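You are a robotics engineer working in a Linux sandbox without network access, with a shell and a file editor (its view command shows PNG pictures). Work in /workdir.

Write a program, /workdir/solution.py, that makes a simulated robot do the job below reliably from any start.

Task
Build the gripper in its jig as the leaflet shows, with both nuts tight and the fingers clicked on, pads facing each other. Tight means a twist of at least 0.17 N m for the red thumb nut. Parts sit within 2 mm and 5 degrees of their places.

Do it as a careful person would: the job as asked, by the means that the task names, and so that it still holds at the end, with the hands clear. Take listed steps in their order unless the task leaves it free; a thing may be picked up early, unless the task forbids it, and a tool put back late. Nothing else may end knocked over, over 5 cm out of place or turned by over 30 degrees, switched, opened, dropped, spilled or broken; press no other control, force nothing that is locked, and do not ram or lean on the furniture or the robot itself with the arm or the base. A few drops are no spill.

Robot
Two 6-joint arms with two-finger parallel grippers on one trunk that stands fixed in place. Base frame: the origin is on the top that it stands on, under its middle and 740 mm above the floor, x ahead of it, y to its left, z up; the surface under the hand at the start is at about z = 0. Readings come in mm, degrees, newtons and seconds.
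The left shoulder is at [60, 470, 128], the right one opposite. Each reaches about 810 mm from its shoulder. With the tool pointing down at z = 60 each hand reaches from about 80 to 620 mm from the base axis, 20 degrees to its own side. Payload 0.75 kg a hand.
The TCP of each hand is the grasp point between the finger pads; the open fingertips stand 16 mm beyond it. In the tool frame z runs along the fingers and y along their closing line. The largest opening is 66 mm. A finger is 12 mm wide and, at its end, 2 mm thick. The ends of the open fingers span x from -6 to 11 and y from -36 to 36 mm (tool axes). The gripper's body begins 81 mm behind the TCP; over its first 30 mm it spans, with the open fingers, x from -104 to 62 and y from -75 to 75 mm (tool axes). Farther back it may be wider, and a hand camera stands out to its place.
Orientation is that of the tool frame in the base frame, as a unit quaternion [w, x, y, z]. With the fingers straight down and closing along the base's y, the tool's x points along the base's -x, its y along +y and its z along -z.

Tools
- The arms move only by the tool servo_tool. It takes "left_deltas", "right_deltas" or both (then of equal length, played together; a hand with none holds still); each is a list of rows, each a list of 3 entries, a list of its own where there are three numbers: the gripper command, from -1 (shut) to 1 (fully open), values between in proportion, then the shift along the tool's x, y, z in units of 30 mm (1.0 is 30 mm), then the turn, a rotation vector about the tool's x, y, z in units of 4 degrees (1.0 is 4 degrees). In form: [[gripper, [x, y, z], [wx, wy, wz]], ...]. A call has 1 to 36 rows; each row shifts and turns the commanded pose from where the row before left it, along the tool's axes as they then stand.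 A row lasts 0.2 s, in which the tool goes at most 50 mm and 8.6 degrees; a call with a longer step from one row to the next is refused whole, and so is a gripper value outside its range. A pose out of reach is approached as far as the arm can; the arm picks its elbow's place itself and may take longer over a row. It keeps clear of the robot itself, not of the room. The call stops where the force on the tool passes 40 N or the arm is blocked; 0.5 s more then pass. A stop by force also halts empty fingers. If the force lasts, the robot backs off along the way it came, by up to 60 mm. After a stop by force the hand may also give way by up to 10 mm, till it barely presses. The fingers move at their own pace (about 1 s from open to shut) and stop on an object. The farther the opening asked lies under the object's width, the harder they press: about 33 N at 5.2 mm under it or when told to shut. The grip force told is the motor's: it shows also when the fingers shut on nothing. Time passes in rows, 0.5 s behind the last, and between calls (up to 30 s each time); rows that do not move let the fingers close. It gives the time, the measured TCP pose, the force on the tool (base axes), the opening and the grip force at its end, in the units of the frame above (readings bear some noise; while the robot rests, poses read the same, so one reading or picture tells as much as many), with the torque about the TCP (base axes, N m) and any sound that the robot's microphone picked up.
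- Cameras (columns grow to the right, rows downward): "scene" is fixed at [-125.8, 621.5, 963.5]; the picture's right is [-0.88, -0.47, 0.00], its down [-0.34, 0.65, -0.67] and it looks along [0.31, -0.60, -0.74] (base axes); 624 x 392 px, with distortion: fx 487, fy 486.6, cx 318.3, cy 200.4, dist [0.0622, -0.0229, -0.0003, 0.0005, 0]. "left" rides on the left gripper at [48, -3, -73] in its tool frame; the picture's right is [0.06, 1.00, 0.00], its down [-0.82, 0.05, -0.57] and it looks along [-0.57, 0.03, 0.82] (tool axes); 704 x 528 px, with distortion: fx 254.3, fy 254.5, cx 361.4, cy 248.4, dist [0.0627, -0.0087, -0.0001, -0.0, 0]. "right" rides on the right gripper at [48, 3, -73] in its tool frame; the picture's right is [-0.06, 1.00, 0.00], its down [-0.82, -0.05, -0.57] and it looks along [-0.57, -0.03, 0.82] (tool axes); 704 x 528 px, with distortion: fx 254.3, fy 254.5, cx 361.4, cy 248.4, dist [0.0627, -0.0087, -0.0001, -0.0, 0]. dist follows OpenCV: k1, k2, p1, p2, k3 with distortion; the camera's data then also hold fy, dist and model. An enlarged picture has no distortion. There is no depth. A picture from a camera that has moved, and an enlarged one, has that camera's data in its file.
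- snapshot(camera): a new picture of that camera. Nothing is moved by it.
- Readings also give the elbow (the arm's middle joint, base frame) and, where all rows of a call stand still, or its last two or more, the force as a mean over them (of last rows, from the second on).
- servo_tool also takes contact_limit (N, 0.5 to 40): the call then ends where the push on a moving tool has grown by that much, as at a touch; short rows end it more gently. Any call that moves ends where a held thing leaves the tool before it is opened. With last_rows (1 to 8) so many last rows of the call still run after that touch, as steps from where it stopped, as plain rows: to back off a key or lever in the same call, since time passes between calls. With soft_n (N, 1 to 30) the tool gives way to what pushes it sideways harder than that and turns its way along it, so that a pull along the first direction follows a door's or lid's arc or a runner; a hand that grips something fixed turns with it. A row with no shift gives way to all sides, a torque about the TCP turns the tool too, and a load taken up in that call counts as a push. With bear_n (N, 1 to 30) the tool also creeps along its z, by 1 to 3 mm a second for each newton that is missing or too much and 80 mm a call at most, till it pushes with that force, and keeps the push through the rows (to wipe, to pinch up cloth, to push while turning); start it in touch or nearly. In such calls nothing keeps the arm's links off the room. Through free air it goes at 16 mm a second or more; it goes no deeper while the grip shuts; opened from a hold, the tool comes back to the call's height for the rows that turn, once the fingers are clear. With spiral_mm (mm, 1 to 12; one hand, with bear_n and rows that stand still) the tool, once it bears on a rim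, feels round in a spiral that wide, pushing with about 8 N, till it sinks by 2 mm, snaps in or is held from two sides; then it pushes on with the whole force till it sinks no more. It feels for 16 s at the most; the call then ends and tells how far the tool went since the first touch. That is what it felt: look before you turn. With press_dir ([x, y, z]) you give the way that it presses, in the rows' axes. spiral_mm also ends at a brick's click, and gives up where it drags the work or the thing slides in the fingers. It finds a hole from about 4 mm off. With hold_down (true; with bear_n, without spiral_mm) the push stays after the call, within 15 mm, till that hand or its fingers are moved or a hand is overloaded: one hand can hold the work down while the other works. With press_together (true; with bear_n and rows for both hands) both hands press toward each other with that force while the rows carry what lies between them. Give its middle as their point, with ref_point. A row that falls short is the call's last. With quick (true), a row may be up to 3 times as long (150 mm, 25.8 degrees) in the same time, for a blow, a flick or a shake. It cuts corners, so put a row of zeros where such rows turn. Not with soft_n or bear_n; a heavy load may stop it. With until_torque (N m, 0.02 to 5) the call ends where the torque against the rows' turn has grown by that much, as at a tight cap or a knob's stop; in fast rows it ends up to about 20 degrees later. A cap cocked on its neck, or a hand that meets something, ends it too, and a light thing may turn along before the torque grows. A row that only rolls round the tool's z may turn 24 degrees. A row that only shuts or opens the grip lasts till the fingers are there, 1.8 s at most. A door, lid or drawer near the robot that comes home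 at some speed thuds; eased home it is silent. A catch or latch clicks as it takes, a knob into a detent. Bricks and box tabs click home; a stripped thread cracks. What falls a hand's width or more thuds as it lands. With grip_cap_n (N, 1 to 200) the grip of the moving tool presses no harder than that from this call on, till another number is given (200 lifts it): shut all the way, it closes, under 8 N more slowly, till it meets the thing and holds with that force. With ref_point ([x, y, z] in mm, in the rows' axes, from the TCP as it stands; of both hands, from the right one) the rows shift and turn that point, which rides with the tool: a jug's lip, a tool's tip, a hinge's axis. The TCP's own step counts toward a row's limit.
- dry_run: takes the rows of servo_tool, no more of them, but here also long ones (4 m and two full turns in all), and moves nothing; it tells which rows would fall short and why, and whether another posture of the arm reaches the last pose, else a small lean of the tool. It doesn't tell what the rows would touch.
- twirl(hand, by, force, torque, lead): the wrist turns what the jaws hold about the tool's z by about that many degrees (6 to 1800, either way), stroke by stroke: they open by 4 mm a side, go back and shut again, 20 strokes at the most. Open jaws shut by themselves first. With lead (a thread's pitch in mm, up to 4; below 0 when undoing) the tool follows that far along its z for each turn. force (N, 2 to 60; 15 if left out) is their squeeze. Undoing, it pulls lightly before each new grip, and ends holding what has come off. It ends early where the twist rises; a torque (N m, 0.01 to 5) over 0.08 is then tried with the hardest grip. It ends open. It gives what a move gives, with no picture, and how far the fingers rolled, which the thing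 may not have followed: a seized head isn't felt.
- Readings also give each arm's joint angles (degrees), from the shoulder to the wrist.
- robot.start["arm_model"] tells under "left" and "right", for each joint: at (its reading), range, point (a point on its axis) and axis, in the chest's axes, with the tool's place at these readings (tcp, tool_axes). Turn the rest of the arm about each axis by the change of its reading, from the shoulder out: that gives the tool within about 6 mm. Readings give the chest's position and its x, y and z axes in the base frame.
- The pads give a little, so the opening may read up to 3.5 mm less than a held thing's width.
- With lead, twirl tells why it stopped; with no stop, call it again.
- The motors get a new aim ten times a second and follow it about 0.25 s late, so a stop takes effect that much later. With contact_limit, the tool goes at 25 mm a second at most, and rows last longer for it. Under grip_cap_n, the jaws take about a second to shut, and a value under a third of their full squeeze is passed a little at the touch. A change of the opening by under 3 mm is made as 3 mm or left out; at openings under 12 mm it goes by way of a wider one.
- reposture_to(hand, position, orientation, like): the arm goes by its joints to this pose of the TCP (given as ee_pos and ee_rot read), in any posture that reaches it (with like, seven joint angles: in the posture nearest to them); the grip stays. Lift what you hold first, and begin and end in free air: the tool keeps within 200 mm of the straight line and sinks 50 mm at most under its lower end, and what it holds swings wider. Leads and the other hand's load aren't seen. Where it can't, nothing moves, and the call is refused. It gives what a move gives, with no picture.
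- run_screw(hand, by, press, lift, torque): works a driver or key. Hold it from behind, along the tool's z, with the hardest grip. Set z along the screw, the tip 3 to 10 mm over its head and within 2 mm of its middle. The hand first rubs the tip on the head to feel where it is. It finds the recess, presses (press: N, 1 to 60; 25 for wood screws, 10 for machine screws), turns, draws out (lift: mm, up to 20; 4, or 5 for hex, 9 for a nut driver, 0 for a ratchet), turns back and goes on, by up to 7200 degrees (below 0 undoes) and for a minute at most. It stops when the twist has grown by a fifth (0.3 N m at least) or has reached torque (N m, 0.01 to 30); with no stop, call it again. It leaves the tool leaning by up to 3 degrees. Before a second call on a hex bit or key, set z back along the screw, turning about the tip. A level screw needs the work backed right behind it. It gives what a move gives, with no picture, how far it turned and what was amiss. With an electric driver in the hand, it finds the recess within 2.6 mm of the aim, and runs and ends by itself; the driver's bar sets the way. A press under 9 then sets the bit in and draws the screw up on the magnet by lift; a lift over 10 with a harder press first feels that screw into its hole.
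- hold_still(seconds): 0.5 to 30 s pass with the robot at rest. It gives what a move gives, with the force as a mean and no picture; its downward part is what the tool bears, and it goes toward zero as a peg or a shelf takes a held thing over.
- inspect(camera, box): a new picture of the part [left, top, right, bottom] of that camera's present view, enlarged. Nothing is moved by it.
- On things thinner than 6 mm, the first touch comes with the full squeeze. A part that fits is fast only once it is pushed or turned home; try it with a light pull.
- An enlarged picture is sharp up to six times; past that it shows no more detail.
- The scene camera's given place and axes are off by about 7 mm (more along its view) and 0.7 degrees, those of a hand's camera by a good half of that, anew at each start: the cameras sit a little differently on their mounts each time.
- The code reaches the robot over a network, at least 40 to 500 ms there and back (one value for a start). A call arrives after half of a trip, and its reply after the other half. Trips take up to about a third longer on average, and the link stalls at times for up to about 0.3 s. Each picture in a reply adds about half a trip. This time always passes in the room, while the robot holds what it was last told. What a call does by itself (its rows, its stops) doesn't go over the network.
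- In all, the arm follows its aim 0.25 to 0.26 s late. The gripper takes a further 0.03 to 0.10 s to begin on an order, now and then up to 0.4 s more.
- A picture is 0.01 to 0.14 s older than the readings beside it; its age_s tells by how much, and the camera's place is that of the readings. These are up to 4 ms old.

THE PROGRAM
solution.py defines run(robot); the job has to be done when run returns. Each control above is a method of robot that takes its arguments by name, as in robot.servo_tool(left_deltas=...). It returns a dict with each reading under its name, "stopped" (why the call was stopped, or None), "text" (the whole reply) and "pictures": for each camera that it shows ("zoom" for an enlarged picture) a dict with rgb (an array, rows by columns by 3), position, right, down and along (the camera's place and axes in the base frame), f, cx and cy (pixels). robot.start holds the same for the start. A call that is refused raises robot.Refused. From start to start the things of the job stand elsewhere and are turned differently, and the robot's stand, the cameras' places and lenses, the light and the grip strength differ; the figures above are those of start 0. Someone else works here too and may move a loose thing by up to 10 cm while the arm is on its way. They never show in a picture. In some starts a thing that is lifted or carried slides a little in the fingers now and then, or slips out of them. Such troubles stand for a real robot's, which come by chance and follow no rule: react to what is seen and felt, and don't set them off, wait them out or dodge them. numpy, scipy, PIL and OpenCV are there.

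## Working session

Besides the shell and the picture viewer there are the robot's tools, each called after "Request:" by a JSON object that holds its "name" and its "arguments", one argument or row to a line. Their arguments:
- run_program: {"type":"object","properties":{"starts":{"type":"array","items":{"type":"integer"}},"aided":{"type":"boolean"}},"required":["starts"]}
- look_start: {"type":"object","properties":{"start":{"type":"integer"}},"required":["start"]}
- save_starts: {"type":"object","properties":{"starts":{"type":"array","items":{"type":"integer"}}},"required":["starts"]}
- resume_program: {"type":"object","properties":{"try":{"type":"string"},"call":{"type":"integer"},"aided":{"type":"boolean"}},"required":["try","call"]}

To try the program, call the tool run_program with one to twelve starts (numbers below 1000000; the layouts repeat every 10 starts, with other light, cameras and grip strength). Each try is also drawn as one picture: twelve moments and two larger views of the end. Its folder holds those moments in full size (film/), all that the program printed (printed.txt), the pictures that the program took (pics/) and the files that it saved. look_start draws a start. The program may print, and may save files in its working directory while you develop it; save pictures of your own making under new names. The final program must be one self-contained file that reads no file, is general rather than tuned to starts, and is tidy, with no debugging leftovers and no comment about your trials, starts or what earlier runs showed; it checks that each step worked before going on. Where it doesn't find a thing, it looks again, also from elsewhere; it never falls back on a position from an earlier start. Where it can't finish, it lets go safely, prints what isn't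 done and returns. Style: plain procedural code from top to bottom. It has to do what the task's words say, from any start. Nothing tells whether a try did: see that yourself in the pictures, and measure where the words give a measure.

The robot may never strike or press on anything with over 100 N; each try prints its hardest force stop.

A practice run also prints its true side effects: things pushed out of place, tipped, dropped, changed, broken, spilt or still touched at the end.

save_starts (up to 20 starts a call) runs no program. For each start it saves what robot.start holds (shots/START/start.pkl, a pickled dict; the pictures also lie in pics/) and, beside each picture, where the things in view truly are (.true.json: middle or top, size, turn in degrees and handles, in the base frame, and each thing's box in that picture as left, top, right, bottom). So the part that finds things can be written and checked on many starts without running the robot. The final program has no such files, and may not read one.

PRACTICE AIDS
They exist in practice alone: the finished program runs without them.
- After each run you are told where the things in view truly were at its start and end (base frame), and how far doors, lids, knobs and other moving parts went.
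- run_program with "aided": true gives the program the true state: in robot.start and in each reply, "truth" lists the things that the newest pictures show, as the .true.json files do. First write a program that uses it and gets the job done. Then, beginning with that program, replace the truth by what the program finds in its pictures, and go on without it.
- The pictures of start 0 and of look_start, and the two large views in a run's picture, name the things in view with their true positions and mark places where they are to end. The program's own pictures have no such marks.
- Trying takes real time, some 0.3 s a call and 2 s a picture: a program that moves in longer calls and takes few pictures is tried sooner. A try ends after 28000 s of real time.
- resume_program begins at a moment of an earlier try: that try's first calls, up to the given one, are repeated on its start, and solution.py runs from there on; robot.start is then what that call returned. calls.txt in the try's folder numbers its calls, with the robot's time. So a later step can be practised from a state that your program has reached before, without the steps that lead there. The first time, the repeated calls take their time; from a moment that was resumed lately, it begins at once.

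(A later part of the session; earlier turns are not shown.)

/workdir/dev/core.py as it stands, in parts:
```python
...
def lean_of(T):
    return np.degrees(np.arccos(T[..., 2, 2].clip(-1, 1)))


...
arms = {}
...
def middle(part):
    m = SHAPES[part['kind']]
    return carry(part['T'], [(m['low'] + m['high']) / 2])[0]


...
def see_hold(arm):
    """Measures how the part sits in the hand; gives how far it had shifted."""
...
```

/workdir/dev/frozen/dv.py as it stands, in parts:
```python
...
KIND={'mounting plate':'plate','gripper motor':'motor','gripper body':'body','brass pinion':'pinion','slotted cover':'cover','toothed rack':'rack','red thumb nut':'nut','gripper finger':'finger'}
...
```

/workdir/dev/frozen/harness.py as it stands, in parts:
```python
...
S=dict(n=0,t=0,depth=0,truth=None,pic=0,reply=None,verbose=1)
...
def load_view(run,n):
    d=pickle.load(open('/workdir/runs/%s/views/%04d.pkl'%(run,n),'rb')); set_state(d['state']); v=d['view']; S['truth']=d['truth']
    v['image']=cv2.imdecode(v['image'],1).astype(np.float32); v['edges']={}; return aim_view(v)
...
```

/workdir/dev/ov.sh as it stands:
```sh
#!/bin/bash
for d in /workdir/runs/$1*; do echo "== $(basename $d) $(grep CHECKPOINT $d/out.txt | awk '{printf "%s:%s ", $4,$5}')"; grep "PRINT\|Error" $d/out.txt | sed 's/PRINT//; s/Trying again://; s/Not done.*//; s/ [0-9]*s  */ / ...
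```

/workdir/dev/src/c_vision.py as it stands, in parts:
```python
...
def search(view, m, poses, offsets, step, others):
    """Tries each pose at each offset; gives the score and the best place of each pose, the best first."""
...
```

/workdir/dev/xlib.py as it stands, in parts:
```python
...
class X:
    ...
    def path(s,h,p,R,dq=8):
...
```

Request:
{"name": "run_program", "arguments": {
  "starts": [80,81,82,83,84,85,86,87],
  "aided": true
}}

```text
start 80: the program ran to its end; ended at 1338 s after 795 calls; force stops 0; side effects: none; picture: runs/041_start80/film.png
truly, at the start (base frame, mm): mounting plate middle [264.0, 153.0, 36.0], turned 24.0 degrees; gripper motor middle [152.0, 218.0, 28.0], turned 4.0 degrees; gripper body middle [258.0, -181.0, 22.0], turned 180.0 degrees; brass pinion middle [104.0, -9.0, 10.0], turned -82.0 degrees; slotted cover middle [113.0, -267.0, 4.0], turned -120.0 degrees; toothed rack middle [20.0, 181.0, 16.0], turned -27.0 degrees; toothed rack middle [6.0, -165.0, 16.0], turned 57.0 degrees; red thumb nut middle [313.0, -299.0, 7.0], turned -98.0 degrees; gripper finger middle [-7.0, -246.0, 6.0], turned 170.0 degrees; red thumb nut middle [238.0, -75.0, 7.0], turned -178.0 degrees; gripper finger middle [85.0, 80.0, 6.0], turned -131.0 degrees; gripper leaflet middle [468.0, -69.0, 133.0], turned -92.0 degrees
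truly, at the end (base frame, mm): mounting plate middle [175.0, -50.0, 46.0], turned -90.0 degrees; gripper motor middle [175.0, -50.0, 47.0], turned 0.0 degrees; gripper body middle [175.0, -50.0, 45.0], turned -90.0 degrees; brass pinion middle [175.0, -50.0, 67.0], turned 1.0 degrees; slotted cover middle [175.0, -50.0, 71.0], turned -90.0 degrees; toothed rack middle [190.0, -51.0, 73.0], turned 89.0 degrees; toothed rack middle [160.0, -49.0, 73.0], turned -90.0 degrees; red thumb nut middle [175.0, -103.0, 82.0], turned 38.0 degrees; gripper finger middle [182.0, -70.0, 107.0], turned 90.0 degrees; red thumb nut middle [175.0, 3.0, 82.0], turned -165.0 degrees; gripper finger middle [168.0, -30.0, 107.0], turned -90.0 degrees; gripper leaflet middle [468.0, -69.0, 133.0], turned -92.0 degrees

start 81: the program ran to its end; ended at 1732 s after 925 calls; force stops 0; side effects: none; picture: runs/041_start81/film.png
truly, at the start (base frame, mm): mounting plate middle [51.0, 165.0, 36.0], turned 151.0 degrees; gripper motor middle [0.0, -191.0, 28.0], turned -61.0 degrees; gripper body middle [292.0, -360.0, 22.0], turned -180.0 degrees; brass pinion middle [80.0, 43.0, 10.0], turned 143.0 degrees; slotted cover middle [120.0, -263.0, 4.0], turned 85.0 degrees; toothed rack middle [77.0, -48.0, 16.0], turned -20.0 degrees; toothed rack middle [54.0, 263.0, 16.0], turned 134.0 degrees; red thumb nut middle [271.0, 139.0, 7.0], turned -46.0 degrees; gripper finger middle [289.0, -187.0, 6.0], turned 169.0 degrees; red thumb nut middle [175.0, 86.0, 7.0], turned 144.0 degrees; gripper finger middle [49.0, -285.0, 6.0], turned 68.0 degrees; yellow plug middle [166.0, 556.0, 7.0], turned -90.0 degrees; gripper leaflet middle [480.0, -43.0, 133.0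], turned -90.0 degrees
truly, at the end (base frame, mm): mounting plate middle [175.0, -50.0, 46.0], turned -90.0 degrees; gripper motor middle [175.0, -50.0, 47.0], turned -90.0 degrees; gripper body middle [175.0, -50.0, 45.0], turned -90.0 degrees; brass pinion middle [175.0, -51.0, 67.0], turned -118.0 degrees; slotted cover middle [175.0, -51.0, 71.0], turned 90.0 degrees; toothed rack middle [190.0, -51.0, 73.0], turned 90.0 degrees; toothed rack middle [160.0, -50.0, 73.0], turned -90.0 degrees; red thumb nut middle [175.0, -103.0, 82.0], turned -37.0 degrees; gripper finger middle [168.0, -31.0, 107.0], turned -90.0 degrees; red thumb nut middle [175.0, 3.0, 82.0], turned -120.0 degrees; gripper finger middle [182.0, -70.0, 107.0], turned 90.0 degrees; yellow plug middle [166.0, 556.0, 7.0], turned -90.0 degrees; gripper leaflet middle [480.0, -43.0, 133.0], turned -90.0 degrees

start 82: the program ran to its end; ended at 1396 s after 867 calls; force stops 0; side effects: none; picture: runs/041_start82/film.png
truly, at the start (base frame, mm): mounting plate middle [223.0, -124.0, 36.0], turned 6.0 degrees; gripper motor middle [177.0, -364.0, 28.0], turned -107.0 degrees; gripper body middle [-3.0, 291.0, 22.0], turned -70.0 degrees; brass pinion middle [145.0, -221.0, 10.0], turned 128.0 degrees; slotted cover middle [200.0, 308.0, 4.0], turned -57.0 degrees; toothed rack middle [154.0, -36.0, 16.0], turned -64.0 degrees; toothed rack middle [182.0, -287.0, 16.0], turned -15.0 degrees; red thumb nut middle [218.0, 142.0, 7.0], turned 30.0 degrees; gripper finger middle [127.0, 112.0, 6.0], turned -150.0 degrees; gripper finger middle [265.0, -33.0, 6.0], turned 124.0 degrees
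truly, at the end (base frame, mm): mounting plate middle [75.0, 0.0, 46.0], turned -90.0 degrees; gripper motor middle [76.0, 0.0, 47.0], turned 180.0 degrees; gripper body middle [75.0, 0.0, 45.0], turned 90.0 degrees; brass pinion middle [76.0, 0.0, 67.0], turned 120.0 degrees; slotted cover middle [75.0, 0.0, 71.0], turned -90.0 degrees; toothed rack middle [60.0, 1.0, 73.0], turned -90.0 degrees; toothed rack middle [90.0, 0.0, 73.0], turned 90.0 degrees; red thumb nut middle [75.0, 53.0, 82.0], turned 25.0 degrees; gripper finger middle [68.0, 20.0, 107.0], turned -90.0 degrees; red thumb nut middle [75.0, -53.0, 82.0], turned -129.0 degrees; gripper finger middle [82.0, -19.0, 107.0], turned 90.0 degrees

start 83: the program ran to its end; ended at 1769 s after 964 calls; force stops 0; side effects: none; picture: runs/041_start83/film.png
truly, at the start (base frame, mm): mounting plate middle [27.0, -285.0, 36.0], turned -129.0 degrees; gripper motor middle [226.0, -17.0, 28.0], turned -74.0 degrees; gripper body middle [14.0, 162.0, 22.0], turned 12.0 degrees; brass pinion middle [54.0, -172.0, 10.0], turned -108.0 degrees; slotted cover middle [183.0, 335.0, 4.0], turned -8.0 degrees; toothed rack middle [239.0, 189.0, 16.0], turned -6.0 degrees; toothed rack middle [253.0, -265.0, 16.0], turned 75.0 degrees; red thumb nut middle [227.0, -190.0, 7.0], turned 176.0 degrees; gripper finger middle [98.0, 239.0, 6.0], turned 15.0 degrees; red thumb nut middle [-109.0, 207.0, 7.0], turned -12.0 degrees; gripper finger middle [143.0, 91.0, 6.0], turned -69.0 degrees
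truly, at the end (base frame, mm): mounting plate middle [75.0, 0.0, 46.0], turned 90.0 degrees; gripper motor middle [75.0, 0.0, 47.0], turned 0.0 degrees; gripper body middle [75.0, 0.0, 45.0], turned -90.0 degrees; brass pinion middle [75.0, 0.0, 67.0], turned 92.0 degrees; slotted cover middle [75.0, 0.0, 71.0], turned 90.0 degrees; toothed rack middle [60.0, 1.0, 73.0], turned -90.0 degrees; toothed rack middle [90.0, 0.0, 73.0], turned 90.0 degrees; red thumb nut middle [75.0, -53.0, 82.0], turned -168.0 degrees; gripper finger middle [82.0, -19.0, 107.0], turned 90.0 degrees; red thumb nut middle [75.0, 53.0, 82.0], turned 70.0 degrees; gripper finger middle [68.0, 20.0, 107.0], turned -90.0 degrees; yellow plug middle [84.0, -606.0, 7.0], turned 90.0 degrees

start 84: the program ran to its end; ended at 1578 s after 973 calls; force stops 0; side effects: none; picture: runs/041_start84/film.png
truly, at the start (base frame, mm): mounting plate middle [211.0, 126.0, 36.0], turned -112.0 degrees; gripper motor middle [-7.0, 255.0, 28.0], turned -170.0 degrees; gripper body middle [202.0, -215.0, 22.0], turned -101.0 degrees; brass pinion middle [86.0, -30.0, 10.0], turned 110.0 degrees; slotted cover middle [189.0, -409.0, 4.0], turned -91.0 degrees; toothed rack middle [57.0, 79.0, 16.0], turned 178.0 degrees; toothed rack middle [181.0, 275.0, 16.0], turned 174.0 degrees; red thumb nut middle [104.0, 230.0, 7.0], turned -47.0 degrees; gripper finger middle [287.0, -49.0, 6.0], turned -110.0 degrees; red thumb nut middle [121.0, -204.0, 7.0], turned -27.0 degrees; gripper finger middle [65.0, -289.0, 6.0], turned 36.0 degrees; gripper leaflet middle [473.0, -150.0, 133.0], turned -94.0 degrees
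truly, at the end (base frame, mm): mounting plate middle [175.0, -50.0, 46.0], turned -90.0 degrees; gripper motor middle [175.0, -50.0, 47.0], turned -180.0 degrees; gripper body middle [175.0, -50.0, 45.0], turned -90.0 degrees; brass pinion middle [175.0, -50.0, 67.0], turned -180.0 degrees; slotted cover middle [175.0, -50.0, 71.0], turned -90.0 degrees; toothed rack middle [160.0, -49.0, 73.0], turned -90.0 degrees; toothed rack middle [190.0, -50.0, 73.0], turned 90.0 degrees; red thumb nut middle [175.0, -103.0, 82.0], turned 171.0 degrees; gripper finger middle [168.0, -30.0, 107.0], turned -90.0 degrees; red thumb nut middle [175.0, 3.0, 82.0], turned 72.0 degrees; gripper finger middle [182.0, -69.0, 107.0], turned 91.0 degrees; gripper leaflet middle [473.0, -150.0, 133.0], turned -94.0 degrees

start 85: the program ran to its end; ended at 1959 s after 1038 calls; force stops 0; side effects: none; picture: runs/041_start85/film.png
truly, at the start (base frame, mm): mounting plate middle [20.0, -154.0, 36.0], turned 26.0 degrees; gripper motor middle [172.0, -80.0, 28.0], turned 7.0 degrees; gripper body middle [160.0, 97.0, 22.0], turned -77.0 degrees; brass pinion middle [266.0, -214.0, 10.0], turned -84.0 degrees; slotted cover middle [11.0, 205.0, 4.0], turned -123.0 degrees; toothed rack middle [218.0, -146.0, 16.0], turned 156.0 degrees; toothed rack middle [170.0, -217.0, 16.0], turned -153.0 degrees; red thumb nut middle [145.0, -136.0, 7.0], turned -176.0 degrees; gripper finger middle [261.0, 275.0, 6.0], turned -164.0 degrees; red thumb nut middle [265.0, 162.0, 7.0], turned -179.0 degrees; gripper finger middle [241.0, -3.0, 6.0], turned -109.0 degrees
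truly, at the end (base frame, mm): mounting plate middle [75.0, 0.0, 46.0], turned -90.0 degrees; gripper body middle [75.0, 0.0, 45.0], turned -90.0 degrees; brass pinion middle [75.0, 0.0, 67.0], turned 58.0 degrees; slotted cover middle [75.0, 0.0, 71.0], turned -90.0 degrees; toothed rack middle [60.0, -5.0, 73.0], turned -90.0 degrees; toothed rack middle [90.0, 0.0, 73.0], turned 89.0 degrees; red thumb nut middle [75.0, 53.0, 82.0], turned 155.0 degrees; gripper finger middle [82.0, -19.0, 107.0], turned 89.0 degrees; red thumb nut middle [75.0, -53.0, 82.0], turned 37.0 degrees; gripper finger middle [68.0, 15.0, 107.0], turned -90.0 degrees; yellow plug middle [84.0, -606.0, 7.0], turned 90.0 degrees

start 86: the program ran to its end; ended at 1754 s after 922 calls; force stops 0; side effects: none; picture: runs/041_start86/film.png
truly, at the start (base frame, mm): mounting plate middle [118.0, -219.0, 36.0], turned 87.0 degrees; gripper motor middle [236.0, -282.0, 28.0], turned -22.0 degrees; gripper body middle [75.0, 225.0, 22.0], turned 128.0 degrees; brass pinion middle [208.0, -23.0, 10.0], turned -134.0 degrees; slotted cover middle [213.0, 347.0, 4.0], turned -51.0 degrees; toothed rack middle [163.0, -348.0, 16.0], turned -86.0 degrees; toothed rack middle [272.0, -88.0, 16.0], turned 107.0 degrees; red thumb nut middle [219.0, 242.0, 7.0], turned 66.0 degrees; gripper finger middle [187.0, 53.0, 6.0], turned 133.0 degrees; red thumb nut middle [205.0, -135.0, 7.0], turned -141.0 degrees; gripper finger middle [233.0, 130.0, 6.0], turned -97.0 degrees
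truly, at the end (base frame, mm): mounting plate middle [75.0, 0.0, 46.0], turned -90.0 degrees; gripper body middle [76.0, 0.0, 45.0], turned 90.0 degrees; brass pinion middle [76.0, 0.0, 67.0], turned -1.0 degrees; slotted cover middle [76.0, 0.0, 71.0], turned -90.0 degrees; toothed rack middle [91.0, 0.0, 73.0], turned 90.0 degrees; toothed rack middle [61.0, 1.0, 73.0], turned -90.0 degrees; red thumb nut middle [75.0, -53.0, 82.0], turned -153.0 degrees; gripper finger middle [69.0, 20.0, 107.0], turned -90.0 degrees; gripper finger middle [83.0, -19.0, 107.0], turned 90.0 degrees

start 87: the program ran to its end; ended at 1858 s after 960 calls; force stops 0; side effects: none; picture: runs/041_start87/film.png
truly, at the start (base frame, mm): mounting plate middle [119.0, -169.0, 36.0], turned -37.0 degrees; gripper motor middle [205.0, -328.0, 28.0], turned -102.0 degrees; gripper body middle [8.0, 296.0, 22.0], turned 123.0 degrees; slotted cover middle [206.0, 296.0, 4.0], turned 16.0 degrees; toothed rack middle [-5.0, -88.0, 16.0], turned 141.0 degrees; toothed rack middle [74.0, -292.0, 16.0], turned -73.0 degrees; red thumb nut middle [155.0, 59.0, 7.0], turned 36.0 degrees; gripper finger middle [253.0, 13.0, 6.0], turned -33.0 degrees; red thumb nut middle [289.0, -262.0, 7.0], turned -37.0 degrees; gripper finger middle [23.0, 193.0, 6.0], turned 179.0 degrees; yellow plug middle [84.0, -606.0, 7.0], turned 90.0 degrees
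truly, at the end (base frame, mm): mounting plate middle [75.0, 0.0, 46.0], turned -90.0 degrees; gripper motor middle [75.0, 0.0, 47.0], turned 180.0 degrees; gripper body middle [75.0, 0.0, 45.0], turned -90.0 degrees; brass pinion middle [75.0, 0.0, 67.0], turned 28.0 degrees; slotted cover middle [75.0, 0.0, 71.0], turned 90.0 degrees; toothed rack middle [60.0, 1.0, 73.0], turned -90.0 degrees; toothed rack middle [91.0, -1.0, 73.0], turned 90.0 degrees; red thumb nut middle [75.0, 53.0, 82.0], turned -102.0 degrees; gripper finger middle [68.0, 20.0, 107.0], turned -91.0 degrees; red thumb nut middle [75.0, -53.0, 82.0], turned 129.0 degrees; gripper finger middle [83.0, -20.0, 107.0], turned 90.0 degrees; yellow plug middle [84.0, -606.0, 7.0], turned 90.0 degrees
```

```bash
cd /workdir; dev/ov.sh 041 110; grep -n "CHECKPOINT rack0" runs/041_start85/out.txt; awk '/CHECKPOINT pinion0/{p=1} p' runs/041_start85/out.txt | grep "note_slide\|misfit\|CHECK\|PRINT\|UNSURE\|plan ->\|grip_in\|TROUBLE" | cut -c1-190
```

```text
== 041_start80 survey:80 plate0:112 motor0:155 body0:197 pinion0:237 rack0:275 rack1:322 cover0:354 nut0:450 nut1:557 finger0:664 finger1:731 
   The gripper is built. @ 789
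== 041_start81 survey:86 plate0:171 motor0:206 body0:254 pinion0:298 rack0:326 rack1:383 cover0:418 nut0:541 nut1:677 finger0:779 finger1:852 
   the cover needs another grip @ 386
   the finger needs another grip @ 704
   The gripper is built. @ 919
== 041_start82 survey:81 plate0:118 motor0:152 body0:197 pinion0:229 rack0:269 rack1:325 cover0:366 nut0:496 nut1:629 finger0:718 finger1:798 
   The gripper is built. @ 861
== 041_start83 survey:81 plate0:117 motor0:162 body0:210 pinion0:245 rack0:284 rack1:331 cover0:377 nut0:562 nut1:702 finger0:805 finger1:885 
   the nut has shifted @ 391
   no room to turn the nut @ 414
   the nut needs another grip @ 434
   The gripper is built. @ 958
== 041_start84 survey:87 plate0:172 motor0:230 body0:280 pinion0:323 rack0:364 rack1:415 cover0:495 nut0:608 nut1:766 finger0:867 finger1:940 
   the arm was stopped: stopped in row 5 (left hand): the held thing left the tool; the commanded pose is now @ 105
   the arm fell short @ 442
   The gripper is built. @ 967
== 041_start85 survey:76 plate0:120 motor0:161 body0:212 pinion0:250 rack0:284 rack1:345 cover0:383 nut0:492 nut1:613 finger0:707 finger1:791 
   Stopped, because the fingers could not be centred.  @ 1032
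== 041_start86 survey:79 plate0:120 motor0:162 body0:205 pinion0:246 rack0:284 rack1:348 cover0:388 nut0:531 nut1:662 finger0:769 finger1:855 
   The gripper is built. @ 916
== 041_start87 survey:86 plate0:192 motor0:237 body0:290 pinion0:325 rack0:400 rack1:452 cover0:487 nut0:626 nut1:767 finger0:838 finger1:920 
   no clear way for the hand @ 120
   the body is not where it was @ 243
   The gripper is built. @ 954
119:284 564s CHECKPOINT rack0 284
250 508s CHECKPOINT pinion0 250
253 508s  plan -> rack right grip [20.0, 1.9, 15.1, -114.0, 114.0, 24.2] w 14.0 c 3.3 lean 24/24 last True to [64.2, -0.4, 56.7, 0.0, 0.0, 90.3] cpu 6
284 564s  misfit -> rack q 0.91 off [1.0, -0.4, 0.8, -0.6, -0.4, -0.4] est-truth [ 4.3 -1.   0.5] yaw -91.0 tilt 0 
284 564s  note_slide -> end 0 by 1.0 now 1.0 est-truth [ 4.1 -0.8 -0.3] yaw -91.0 tilt 0 
284 564s CHECKPOINT rack0 284
285 564s  plan -> rack right grip [20.0, 1.5, 15.0, 180.0, 0.0, 0.0] w 7.0 c 1.9 lean 0/0 last True to [94.2, -0.2, 56.7, 0.0, 0.0, -89.7] 
289 574s   note_slide -> end 0 by -0.3 now 0.6 est-truth [ 4.1 -1.2 -0.3] yaw -91.0 tilt 0 
328 646s  misfit -> rack q 0.65 off [2.9, 0.6, 2.3, -1.2, -0.1, -1.2] est-truth [ 3.4  3.7 -6. ] yaw 88.0 tilt 15 
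328 646s  note_slide -> end 1 by 2.9 now 3.5 est-truth [ 2.4  3.6 -8.3] yaw 88.0 tilt 15 
332 653s   note_slide -> end 0 by 0.0 now 0.7 est-truth [ 4.1 -1.1 -0.3] yaw -91.0 tilt 0 
333 653s  see_slide -> end 1 UNSURE 
337 662s  see_slide -> end 1 UNSURE 
341 671s  see_slide -> end 1 UNSURE 
345 678s  see_slide -> end 1 UNSURE 
345 678s CHECKPOINT rack1 345
348 692s  plan -> cover left grip [0.0, 0.0, 1.4, 0.0, 180.0, 0.0] w 48.0 c 1.3 lean 0/0 last True to [79.2, -0.3, 67.0, 0.0, 0.0, -89.7] cpu 5
383 749s  misfit -> cover q 0.79 off [-0.3, 0.1, -0.4, -0.1, -0.7, 0.1] est-truth [ 4.4  0.  -1.6] yaw -90.0 tilt 0 
383 749s CHECKPOINT cover0 383
386 764s  plan -> nut right grip [3.5, 0.0, 7.0, 180.0, 0.0, 0.0] w 22.0 c 1.9 lean 0/0 last True to [79.0, 52.7, 74.5, -0.0, -0.0, -149.7] cpu 4
437 857s  misfit -> nut q 0.82 off [-0.2, -1.2, 5.7, -1.1, -5.7, -100.4] est-truth [ 4.   0.5 -0.8] yaw -56.0 tilt 0 
492 978s  misfit -> nut q 0.91 off [-0.1, -0.2, 0.1, 0.5, 0.6, -0.2] est-truth [ 3.9 -0.1 -0.4] yaw 155.0 tilt 0 
492 978s CHECKPOINT nut0 492
495 990s  plan -> nut left grip [3.5, 0.0, 7.0, 180.0, 0.0, 0.0] w 22.0 c 1.9 lean 0/0 last True to [79.5, -53.3, 74.5, 0.0, 0.0, 30.3] cpu 3
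540 1078s  misfit -> nut q 0.67 off [0.7, -0.1, 6.3, -1.0, -3.0, -26.0] est-truth [ 4.9 -0.1 -0.2] yaw -175.0 tilt 0 
613 1228s  misfit -> nut q 0.95 off [0.3, 0.3, -0.1, -0.2, 0.8, 0.0] est-truth [ 4.7  0.1 -0.6] yaw 37.0 tilt 0 
613 1228s CHECKPOINT nut1 613
616 1242s  plan -> finger right grip [2.0, 0.0, 33.4, 120.4, 0.0, 133.8] w 18.0 c 0.9 lean 7/7 last False to [202.1, -49.0, 12.5, 43.5, 96.4, -34.3] cpu 6
641 1283s  plan -> finger right grip [-2.5, 0.0, 28.0, 164.4, 0.0, 73.2] w 18.0 c 1.1 lean 55/48 last False to [179.3, -225.5, 0.0, 0.0, 0.0, 150.0] 
665 1326s  plan -> finger right grip [-2.0, 0.0, 33.0, 0.0, 180.0, 0.0] w 18.0 c 0.5 lean 0/0 last True to [79.1, 19.7, 77.2, 0.0, 0.0, 90.3] 
670 1334s   note_slide -> end 0 by 0.0 now 0.7 est-truth [ 4.1 -0.1 -0.3] yaw -90.0 tilt 0 
671 1334s   note_slide -> end 1 by 4.1 now 7.6 est-truth [ 4.4 -0.4 -0.3] yaw 90.0 tilt 0 
707 1392s  misfit -> finger q 0.89 off [0.9, -0.1, 0.5, -0.4, 0.3, 0.3] est-truth [ 3.8  0.  -0.4] yaw -90.0 tilt 0 
707 1392s  note_slide -> end 0 by 0.9 now 1.6 est-truth [ 4.1 -0.2 -0.3] yaw -90.0 tilt 0 
707 1392s CHECKPOINT finger0 707
710 1404s  plan -> finger left grip [-2.5, 0.0, 28.0, 164.4, 0.0, 73.2] w 18.0 c 1.1 lean 55/48 last False to [172.1, 246.1, 0.0, -0.0, -0.0, -150.0] 
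744 1460s  plan -> finger left grip [-2.5, 0.0, 28.0, 0.0, 180.0, 0.0] w 18.0 c 0.5 lean 0/0 last True to [79.3, -20.3, 77.2, 0.0, 0.0, -89.7] 
750 1470s   note_slide -> end 0 by -0.1 now 1.5 est-truth [ 4.1 -0.3 -0.3] yaw -90.0 tilt 0 
751 1470s   note_slide -> end 1 by 0.1 now 7.7 est-truth [ 4.4 -0.5 -0.3] yaw 90.0 tilt 0 
791 1540s  misfit -> finger q 0.89 off [-3.3, 0.5, 0.9, 0.0, -0.3, -0.2] est-truth [ 5.1 -0.2  0.1] yaw 89.0 tilt 0 
791 1540s  note_slide -> end 1 by -3.3 now 4.4 est-truth [ 3.4 -0.2 -0.3] yaw 89.0 tilt 0 
791 1540s CHECKPOINT finger1 791
797 1554s  note_slide -> end 0 by -1.2 now 0.4 est-truth [ 4.1  0.6 -0.3] yaw -90.0 tilt 0 
798 1554s  note_slide -> end 1 by 0.0 now 4.4 est-truth [ 3.4 -0.3 -0.3] yaw 89.0 tilt 0 
798 1554s grip_in_place 
800 1554s  plan -> finger right grip [-2.0, 0.0, 33.0, -179.0, -0.0, 18.8] w 18.0 c 0.7 lean 12/12 last True to [79.4, -24.8, 77.2, 0.0, 0.0, -89.7] 
825 1601s note_slide -> end 1 by -4.4 now 0.0 est-truth [ 3.4  4.2 -0.3] yaw 89.0 tilt 0 
828 1603s misfit -> finger q 0.92 off [1.5, 0.2, 1.8, 0.1, -0.3, -0.3] est-truth [ 4.8 -1.3  1. ] yaw 90.0 tilt 0 
828 1603s note_slide -> end 1 by 1.5 now 1.5 est-truth [ 4.4 -1.3 -0.3] yaw 90.0 tilt 0 
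832 1609s  note_slide -> end 0 by -4.5 now -4.1 est-truth [ 4.1 -0.9 -0.3] yaw -90.0 tilt 0 
833 1609s  note_slide -> end 1 by -0.2 now 1.3 est-truth [ 4.4 -1.1 -0.3] yaw 90.0 tilt 0 
833 1609s grip_in_place 
837 1621s  plan -> finger left grip [-2.0, 0.0, 33.0, -179.0, -0.0, 18.8] w 18.0 c 0.7 lean 12/12 last True to [79.2, 15.6, 77.2, 0.0, 0.0, 90.3] 
856 1653s note_slide -> end 0 by 4.1 now 0.0 est-truth [ 4.1  3.2 -0.3] yaw -90.0 tilt 0 
859 1655s misfit -> finger q 0.92 off [0.1, -0.1, 1.0, -0.3, 0.1, 0.2] est-truth [ 3.9 -0.6  0.1] yaw -90.0 tilt 0 
859 1655s note_slide -> end 0 by 0.1 now 0.1 est-truth [ 4.1 -0.7 -0.3] yaw -90.0 tilt 0 
865 1668s  note_slide -> end 0 by 0.0 now 0.1 est-truth [ 4.1 -0.7 -0.3] yaw -90.0 tilt 0 
866 1668s  note_slide -> end 1 by 4.0 now 5.3 est-truth [ 3.4 -0.1 -0.3] yaw 90.0 tilt 0 
866 1668s grip_in_place 
868 1668s  plan -> finger right grip [-2.0, 0.0, 33.0, -179.0, -0.0, 18.8] w 18.0 c 0.7 lean 12/12 last True to [79.4, -25.6, 77.2, 0.0, 0.0, -89.7] 
892 1713s note_slide -> end 1 by -5.3 now 0.0 est-truth [ 3.4  5.2 -0.3] yaw 90.0 tilt 0 
895 1714s misfit -> finger q 0.93 off [0.1, 0.1, 0.3, 0.3, -0.0, -0.0] est-truth [ 3.6 -0.  -0.5] yaw 90.0 tilt 0 
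895 1714s note_slide -> end 1 by 0.1 now 0.1 est-truth [ 3.4  0.1 -0.3] yaw 90.0 tilt 0 
899 1720s  note_slide -> end 0 by -4.9 now -4.7 est-truth [ 4.1 -0.5 -0.3] yaw -90.0 tilt 0 
900 1720s  note_slide -> end 1 by -0.1 now 0.0 est-truth [ 3.4  0.1 -0.3] yaw 90.0 tilt 0 
900 1720s grip_in_place 
904 1733s  plan -> finger left grip [-2.0, 0.0, 33.0, -179.0, -0.0, 18.8] w 18.0 c 0.7 lean 12/12 last True to [79.2, 14.9, 77.2, 0.0, 0.0, 90.3] 
923 1765s note_slide -> end 0 by 4.7 now -0.0 est-truth [ 4.1  4.2 -0.3] yaw -90.0 tilt 0 
926 1767s misfit -> finger q 0.90 off [0.4, -0.2, 0.7, -0.3, -0.1, 0.6] est-truth [ 3.9 -0.5 -0.1] yaw -90.0 tilt 0 
926 1767s note_slide -> end 0 by 0.4 now 0.4 est-truth [ 4.1 -0.4 -0.3] yaw -90.0 tilt 0 
932 1780s  note_slide -> end 0 by -0.0 now 0.3 est-truth [ 4.1 -0.5 -0.3] yaw -90.0 tilt 0 
933 1780s  note_slide -> end 1 by 5.7 now 5.7 est-truth [ 3.4 -0.6 -0.3] yaw 90.0 tilt 0 
933 1780s grip_in_place 
935 1780s  plan -> finger right grip [-2.0, 0.0, 33.0, -179.0, -0.0, 18.8] w 18.0 c 0.7 lean 12/12 last True to [79.4, -26.1, 77.2, 0.0, 0.0, -89.7] 
956 1822s note_slide -> end 1 by -5.7 now 0.0 est-truth [ 3.4  5.2 -0.3] yaw 90.0 tilt 0 
959 1823s misfit -> finger q 0.94 off [0.0, 0.1, 0.0, 0.1, 0.1, -0.2] est-truth [ 4.6 -1.  -0.8] yaw 90.0 tilt 0 
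959 1823s note_slide -> end 1 by 0.0 now 0.0 est-truth [ 4.4 -0.9 -0.3] yaw 90.0 tilt 0 
963 1829s  note_slide -> end 0 by -5.1 now -4.7 est-truth [ 4.1 -0.5 -0.3] yaw -90.0 tilt 0 
964 1829s  note_slide -> end 1 by 0.0 now 0.1 est-truth [ 4.4 -0.9 -0.3] yaw 90.0 tilt 0 
964 1829s grip_in_place 
968 1842s  plan -> finger left grip [-2.0, 0.0, 33.0, -179.0, -0.0, 18.8] w 18.0 c 0.7 lean 12/12 last True to [79.2, 14.9, 77.2, 0.0, 0.0, 90.3] 
992 1882s note_slide -> end 0 by 4.7 now 0.0 est-truth [ 4.1  4.2 -0.3] yaw -90.0 tilt 0 
995 1884s misfit -> finger q 0.91 off [-0.1, -0.3, 0.6, -0.3, 0.3, 0.3] est-truth [ 4.   0.3 -0.2] yaw -90.0 tilt 0 
995 1884s note_slide -> end 0 by -0.1 now -0.1 est-truth [ 4.1  0.1 -0.3] yaw -90.0 tilt 0 
1001 1897s  note_slide -> end 0 by 0.0 now -0.1 est-truth [ 4.1  0.1 -0.3] yaw -90.0 tilt 0 
1002 1897s  note_slide -> end 1 by 4.2 now 4.3 est-truth [ 3.4 -0.1 -0.3] yaw 90.0 tilt 0 
1002 1897s grip_in_place 
1004 1897s  plan -> finger right grip [-2.0, 0.0, 33.0, -179.0, -0.0, 18.8] w 18.0 c 0.7 lean 12/12 last True to [79.4, -24.6, 77.2, 0.0, 0.0, -89.7] 
1029 1944s note_slide -> end 1 by -4.3 now -0.0 est-truth [ 3.4  4.2 -0.3] yaw 90.0 tilt 0 
1032 1946s misfit -> finger q 0.92 off [-0.1, -0.1, 0.4, 0.1, 0.3, -0.5] est-truth [ 4.5 -1.1 -0.4] yaw 89.0 tilt 0 
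1032 1946s note_slide -> end 1 by -0.1 now -0.1 est-truth [ 4.4 -0.8 -0.3] yaw 89.0 tilt 0 
1032 1946s PRINT Stopped, because the fingers could not be centred. Not done: centre the fingers
```

```bash
cd /workdir; awk '$1+0>=285 && $1+0<=383' runs/041_start85/out.txt | cut -c1-170; ls runs/041_start85/fits | awk '$1+0>=300 && $1+0<=346' | tr '\n' ' '; cat dev/show.py
```

```text
285 564s  plan -> rack right grip [20.0, 1.5, 15.0, 180.0, 0.0, 0.0] w 7.0 c 1.9 lean 0/0 last True to [94.2, -0.2, 56.7, 0.0, 0.0, -89.7] 
288 574s  anchor -> q 0.72 fix [-0.8, -0.2, -0.7, -0.0, -0.2, 0.0] 
289 574s   note_slide -> end 0 by -0.3 now 0.6 est-truth [ 4.1 -1.2 -0.3] yaw -91.0 tilt 0 
289 574s  pick 
292 583s   measure -> q 0.77 d [-5.2, -3.2, -0.0, -0.0, 0.2, -1.4] est-truth [ 0.1 -2.5 -0. ] yaw -153.0 tilt 0 
297 592s   measure -> q 0.77 d [-0.4, -0.1, -0.4, 0.2, -0.0, 0.0] est-truth [-0.3 -2.6 -0.4] yaw -153.0 tilt 0 
301 600s   settle 4 [-0.17, -0.09, -0.49, -1.3, 0.8, 0.13]
305 605s   see_hold -> 3.23 q 0.71 d [1.2, 1.1, -0.6, -1.2, 1.7, 0.2] gap 5.8 est-truth [ 1.5 -1.9 -1.6] yaw -153.0 tilt 0 
305 605s  insert 
308 611s   see_hold -> 0.98 q 0.81 d [0.1, -0.2, 0.4, 1.1, -0.5, 0.3] gap 5.8 est-truth [ 4.1  3.1 -1.4] yaw 90.0 tilt 3 
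309 611s   anchor -> q 0.71 fix [-0.5, -0.1, -0.6, 0.1, -0.3, 0.1] 
317 628s   settle 7 [-0.02, 0.78, 3.17, 0.03, 0.31, 0.09]
318 628s   see_hold -> 0.24 q 0.80 d [-0.0, 0.0, 0.1, 0.2, 0.0, 0.2] gap 5.8 est-truth [ 4.3  2.2 -1.6] yaw 90.0 tilt 4 
319 631s   press: short by [0.5, 0.3, 3.0] F [-1.0, -9.0, 5.0] rel [-0.4, -15.22, 65.13, -0.74, 0.65, -179.76]
320 632s   press: short by [0.6, 0.8, 6.4] F [1.0, 11.0, 6.0] rel [0.42, -15.65, 64.6, 0.77, -0.38, -179.69]
321 639s    press: short by [0.6, -2.3, -0.7] F [0.0, 1.0, 6.0] rel [-3.71, -15.59, 59.67, -1.15, -0.47, -179.83]
321 639s   stir -> 2 F [0.0, 1.0, 6.0] rel [-3.71, -15.59, 59.67, -1.15, -0.47, -179.83] 
322 639s   see_hold -> 0.64 q 0.80 d [-0.2, 0.4, 0.2, 0.5, 0.6, -0.1] gap 5.8 est-truth [ 3.8  2.7 -6.4] yaw 89.0 tilt 11 
327 646s  anchor -> q 0.74 fix [-0.5, -0.0, -0.8, -0.1, -0.3, 0.0] 
328 646s  misfit -> rack q 0.65 off [2.9, 0.6, 2.3, -1.2, -0.1, -1.2] est-truth [ 3.4  3.7 -6. ] yaw 88.0 tilt 15 
328 646s  note_slide -> end 1 by 2.9 now 3.5 est-truth [ 2.4  3.6 -8.3] yaw 88.0 tilt 15 
331 653s  anchor -> q 0.66 fix [-0.8, -0.0, -0.8, -0.0, -0.4, 0.0] 
332 653s   note_slide -> end 0 by 0.0 now 0.7 est-truth [ 4.1 -1.1 -0.3] yaw -91.0 tilt 0 
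333 653s  see_slide -> end 1 UNSURE 
336 662s  anchor -> q 0.69 fix [-0.7, -0.2, -0.5, 0.2, -0.6, 0.0] 
337 662s  see_slide -> end 1 UNSURE 
340 671s  anchor -> q 0.70 fix [-0.8, 0.0, -0.1, -0.2, -0.4, 0.1] 
341 671s  see_slide -> end 1 UNSURE 
344 678s  anchor -> q 0.69 fix [-0.8, -0.1, 0.2, 0.0, -0.3, 0.1] 
345 678s  see_slide -> end 1 UNSURE 
345 678s CHECKPOINT rack1 345
348 692s  plan -> cover left grip [0.0, 0.0, 1.4, 0.0, 180.0, 0.0] w 48.0 c 1.3 lean 0/0 last True to [79.2, -0.3, 67.0, 0.0, 0.0, -89.7] cpu 5
348 692s  pick 
351 697s   measure -> q 0.80 d [0.9, 0.0, 0.4, -0.5, 0.3, -0.1] est-truth [ 2.9 -1.5  0.2] yaw -123.0 tilt 0 
356 706s   measure -> q 0.86 d [-0.7, -0.4, -0.2, 0.0, 0.1, -0.1] est-truth [ 2.2 -1.8 -0. ] yaw -123.0 tilt 0 
358 710s   settle 2 [0.09, -0.12, -0.26, 1.28, -0.33, -0.17]
362 716s   see_hold -> 1.15 q 0.87 d [0.2, 0.6, 0.5, 0.1, 0.1, 0.4] gap 47.3 est-truth [ 3.4 -1.  -0. ] yaw -122.0 tilt 0 
362 716s  insert 
367 725s   see_hold -> 0.42 q 0.84 d [0.0, -0.1, -0.3, -0.1, 0.0, -0.1] gap 47.3 est-truth [ 5.2 -1.  -1. ] yaw -90.0 tilt 1 
368 725s   anchor -> q 0.65 fix [-0.3, 0.5, -0.7, 0.1, -0.0, 0.1] 
372 735s   settle 3 [0.15, -0.34, 4.77, -0.26, -0.24, 0.17]
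373 735s   see_hold -> 0.24 q 0.82 d [0.0, 0.0, -0.1, -0.1, -0.0, -0.0] gap 47.3 est-truth [ 4.7 -0.5 -1.2] yaw -90.0 tilt 1 
374 738s   press: short by [-0.3, -0.3, 1.3] F [0.0, 9.0, -2.0] rel [0.28, -0.17, 84.72, -1.2, 0.4, 179.81]
375 739s   press: short by [-0.0, -0.3, -0.2] F [0.0, -13.0, 1.0] rel [-0.25, -0.03, 77.51, 0.18, -0.16, -179.99]
376 741s   press: short by [-0.2, 0.6, 1.2] F [1.0, -0.0, 2.0] rel [0.5, 0.22, 71.72, -0.33, 0.08, -179.96]
377 742s   press: short by [-0.1, 0.4, 2.3] F [0.0, -4.0, 4.0] rel [0.29, 0.11, 67.02, -0.58, 0.08, -179.94]
382 749s  anchor -> q 0.70 fix [-0.3, 0.3, -0.4, -0.2, 0.0, 0.0] 
383 749s  misfit -> cover q 0.79 off [-0.3, 0.1, -0.4, -0.1, -0.7, 0.1] est-truth [ 4.4  0.  -1.6] yaw -90.0 tilt 0 
383 749s CHECKPOINT cover0 383
0305_rack.jpg 0308_rack.jpg 0309_x.jpg 0318_rack.jpg 0322_rack.jpg 0327_x.jpg 0328_rack.jpg 0331_x.jpg 0336_x.jpg 0340_x.jpg 0344_x.jpg from harness import *
def raw(run,n):
    d=pickle.load(open('/workdir/runs/%s/views/%04d.pkl'%(run,n),'rb')); im=cv2.imdecode(d['view']['image'],1)[:,:,::-1].copy()
    cv2.putText(im,'%s %d %s'%(run[-2:],n,d['view']['hand']),(5,20),0,.7,(0,0,255),2); return im
if __name__=='__main__':
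    from tile import tile
    ims=[]
    for a in sys.argv[3:]:
        if '_' in a: run=a
        elif a[0]=='f':
            import glob; ims.append(sorted(glob.glob('/workdir/runs/%s/fits/%04d_*'%(run,int(a[1:]))))[0])
        else: ims.append(raw(run,int(a)))
    tile(ims,'/workdir/v/a.png',int(sys.argv[1]),float(sys.argv[2]))
```

```bash
cd /workdir/dev; python show.py 3 .75 041_start85 f318 f322 f328 328 f331 333 337 341 345
```

```text
(no output)
```

View /workdir/v/a.png

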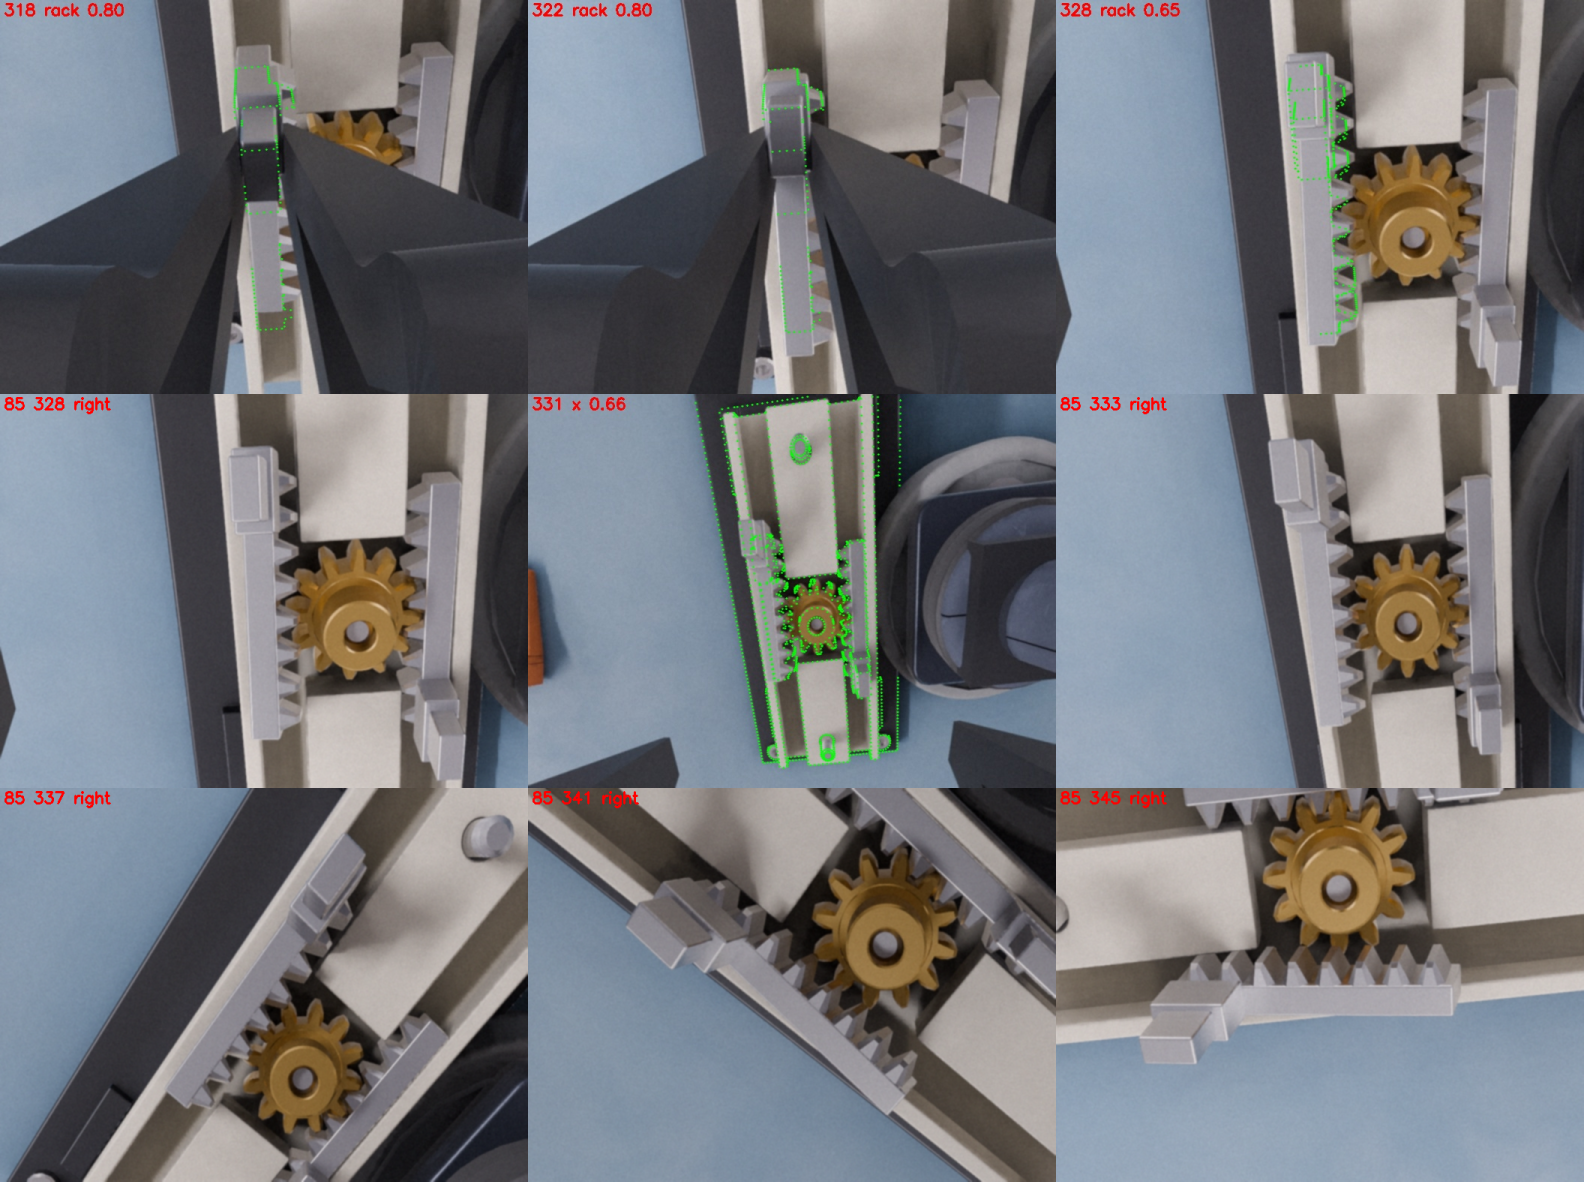

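```bash
cd /workdir/dev; export OPENBLAS_NUM_THREADS=1; for d in ../runs/038_* ../runs/041_* ../runs/036_*; do [ -f $d/out.txt ] && echo $(basename $d) $(grep "UNSURE" $d/out.txt | awk '{printf "%s:%s ", $1,$6}'); done; grep -h "misfit -> rack" ../runs/03[468]_*/out.txt ../runs/041_*/out.txt | awk '{print $7, $NF}' | sort -n | awk '{printf "%s/%s ",$1,$2}'; echo; cat > t50.py <<'EOF'
"""rack in the hand: cases"""
from harness import *
import glob,re
def cases(pat):
    for d in sorted(glob.glob('/workdir/runs/'+pat)):
        if not os.path.exists(d+'/ck_survey.pkl'): continue
        kind=None
        for l in open(d+'/out.txt'):
            m=re.search(r'plan -> (\w+) \w+ grip .* w ([\d.]+)',l)
            if m: kind,w=m[1],float(m[2])
            if 'see_hold -> ' in l and kind=='rack': yield os.path.basename(d),int(l.split()[0]),w
def err(part):
    c=middle(part); t=min([t for t in S['truth'] if KIND.get(t['name'])=='rack'],key=lambda t:norm(c-t['centre']))
    return lean_of(part['T']),t['tilt'],c-t['centre']
if __name__=='__main__':
  for run,n,w in list(cases('038_*'))+list(cases('041_*')):
    v=load_view(run,n); arm=arms[v['hand']]
    if not arm['held'] or arm['held']['kind']!='rack': continue
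    core.look=lambda *a:v; s0=arm['sharpness']; d=core.see_hold(arm); l,t,e=err(arm['held'])
    print(run[-2:],n,w,'sharp %.2f->%.2f'%(s0,arm['sharpness']),'lean %.1f true %d'%(l,t),e.round(1),'<<<' if abs(l-t)>2 else '')
EOF
python t50.py > /tmp/t50.txt; wc -l /tmp/t50.txt; grep "<<<" /tmp/t50.txt
```

```text
038_start60
038_start61
038_start62
038_start63
038_start64
038_start65
038_start66
038_start67
038_start68
038_start69
038_start72
038_start78
041_start80
041_start81
041_start82
041_start83
041_start84
041_start85 333:1 337:1 341:1 345:1
041_start86
041_start87
036_start40
036_start41
036_start42
036_start44
036_start45
036_start47
036_start48
036_start49
[-0.2,/0 [-0.3,/0 [-0.6,/0 [-0.8,/0 [-1.0,/0 [-1.3,/0 [-2.1,/0 [-8.1,/0 [0.0,/0 [0.3,/0 [0.6,/0 [0.7,/0 [1.0,/0 [1.1,/0 [1.4,/0 [2.4,/0 0.65/15 0.85/0 0.85/0 0.88/0 0.88/0 0.88/0 0.88/0 0.89/0 0.90/0 0.90/0 0.90/0 0.90/0 0.90/0 0.91/0 0.91/0 0.91/0 0.91/0 0.92/0 0.92/0 0.92/0 0.92/0 0.93/0 0.93/0 0.93/0 0.93/0 0.93/0 0.93/0 0.93/0 0.93/0 0.94/0 0.94/0 0.94/0 0.94/0 0.95/0 0.95/0 0.95/0 0.95/0 0.95/0 0.95/0 0.96/0 0.96/0 0.96/0 0.96/0 0.96/0 
134 /tmp/t50.txt
85 305 7.0 sharp 0.77->0.74 lean 4.5 true 0 [ 2.3 -1.5 -1.3] <<<
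85 308 7.0 sharp 0.74->0.81 lean 0.8 true 3 [ 4.1  3.1 -1.3] <<<
85 318 7.0 sharp 0.81->0.80 lean 0.3 true 4 [ 4.3  2.2 -1.5] <<<
85 322 7.0 sharp 0.80->0.81 lean 0.3 true 11 [ 3.8  2.7 -6.5] <<<
```

```bash
cd /workdir/dev; for k in plate motor body pinion rack cover nut finger; do echo -n "$k: "; grep -h "misfit -> $k q" ../runs/03[689]_*/out.txt ../runs/04[01]_*/out.txt | awk '{print $7}' | sort -n | awk '{a[NR]=$1} END{for(i=1;i<=8;i++) printf "%s ",a[i]; print " median",a[int(NR/2)],"n",NR}'; done; awk '{print $5}' /tmp/t50.txt | cut -d'>' -f2 | sort -n | awk '{printf "%s ",$1}'; python show.py 3 .75 041_start85 f292 f297 f305 297 305 308
```

```text
plate: 0.59 0.83 0.84 0.84 0.85 0.86 0.86 0.86  median 0.88 n 29
motor: 0.74 0.83 0.86 0.87 0.89 0.89 0.90 0.90  median 0.92 n 29
body: 0.90 0.90 0.90 0.90 0.91 0.91 0.91 0.91  median 0.92 n 23
pinion: 0.86 0.86 0.86 0.87 0.87 0.87 0.88 0.88  median 0.88 n 22
rack: 0.65 0.85 0.85 0.88 0.88 0.88 0.88 0.89  median 0.93 n 44
cover: 0.73 0.74 0.75 0.75 0.76 0.76 0.76 0.77  median 0.77 n 20
nut: 0.57 0.65 0.66 0.67 0.67 0.70 0.73 0.74  median 0.89 n 76
finger: 0.78 0.82 0.84 0.85 0.85 0.85 0.86 0.86  median 0.92 n 67
0.74 0.80 0.81 0.81 0.83 0.83 0.84 0.85 0.85 0.85 0.86 0.86 0.86 0.86 0.86 0.86 0.86 0.86 0.86 0.86 0.87 0.87 0.87 0.87 0.87 0.87 0.87 0.87 0.87 0.87 0.87 0.87 0.88 0.88 0.88 0.88 0.88 0.88 0.88 0.88 0.88 0.88 0.88 0.88 0.88 0.88 0.89 0.89 0.89 0.89 0.89 0.89 0.89 0.89 0.89 0.89 0.89 0.89 0.89 0.89 0.89 0.89 0.89 0.89 0.90 0.90 0.90 0.90 0.90 0.90 0.90 0.90 0.90 0.90 0.90 0.90 0.90 0.90 0.90 0.90 0.90 0.90 0.90 0.90 0.91 0.91 0.91 0.91 0.91 0.91 0.91 0.91 0.91 0.91 0.91 0.92 0.92 0.92 0.92 0.92 0.92 0.92 0.92 0.92 0.92 0.92 0.92 0.92 0.92 0.92 0.92 0.92 0.92 0.93 0.93 0.93 0.93 0.93 0.94 0.94 0.94 0.94 0.94 0.94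 0.94 0.95 0.95 0.96 0.96 0.96 0.96 0.97 0.97 0.98 
```

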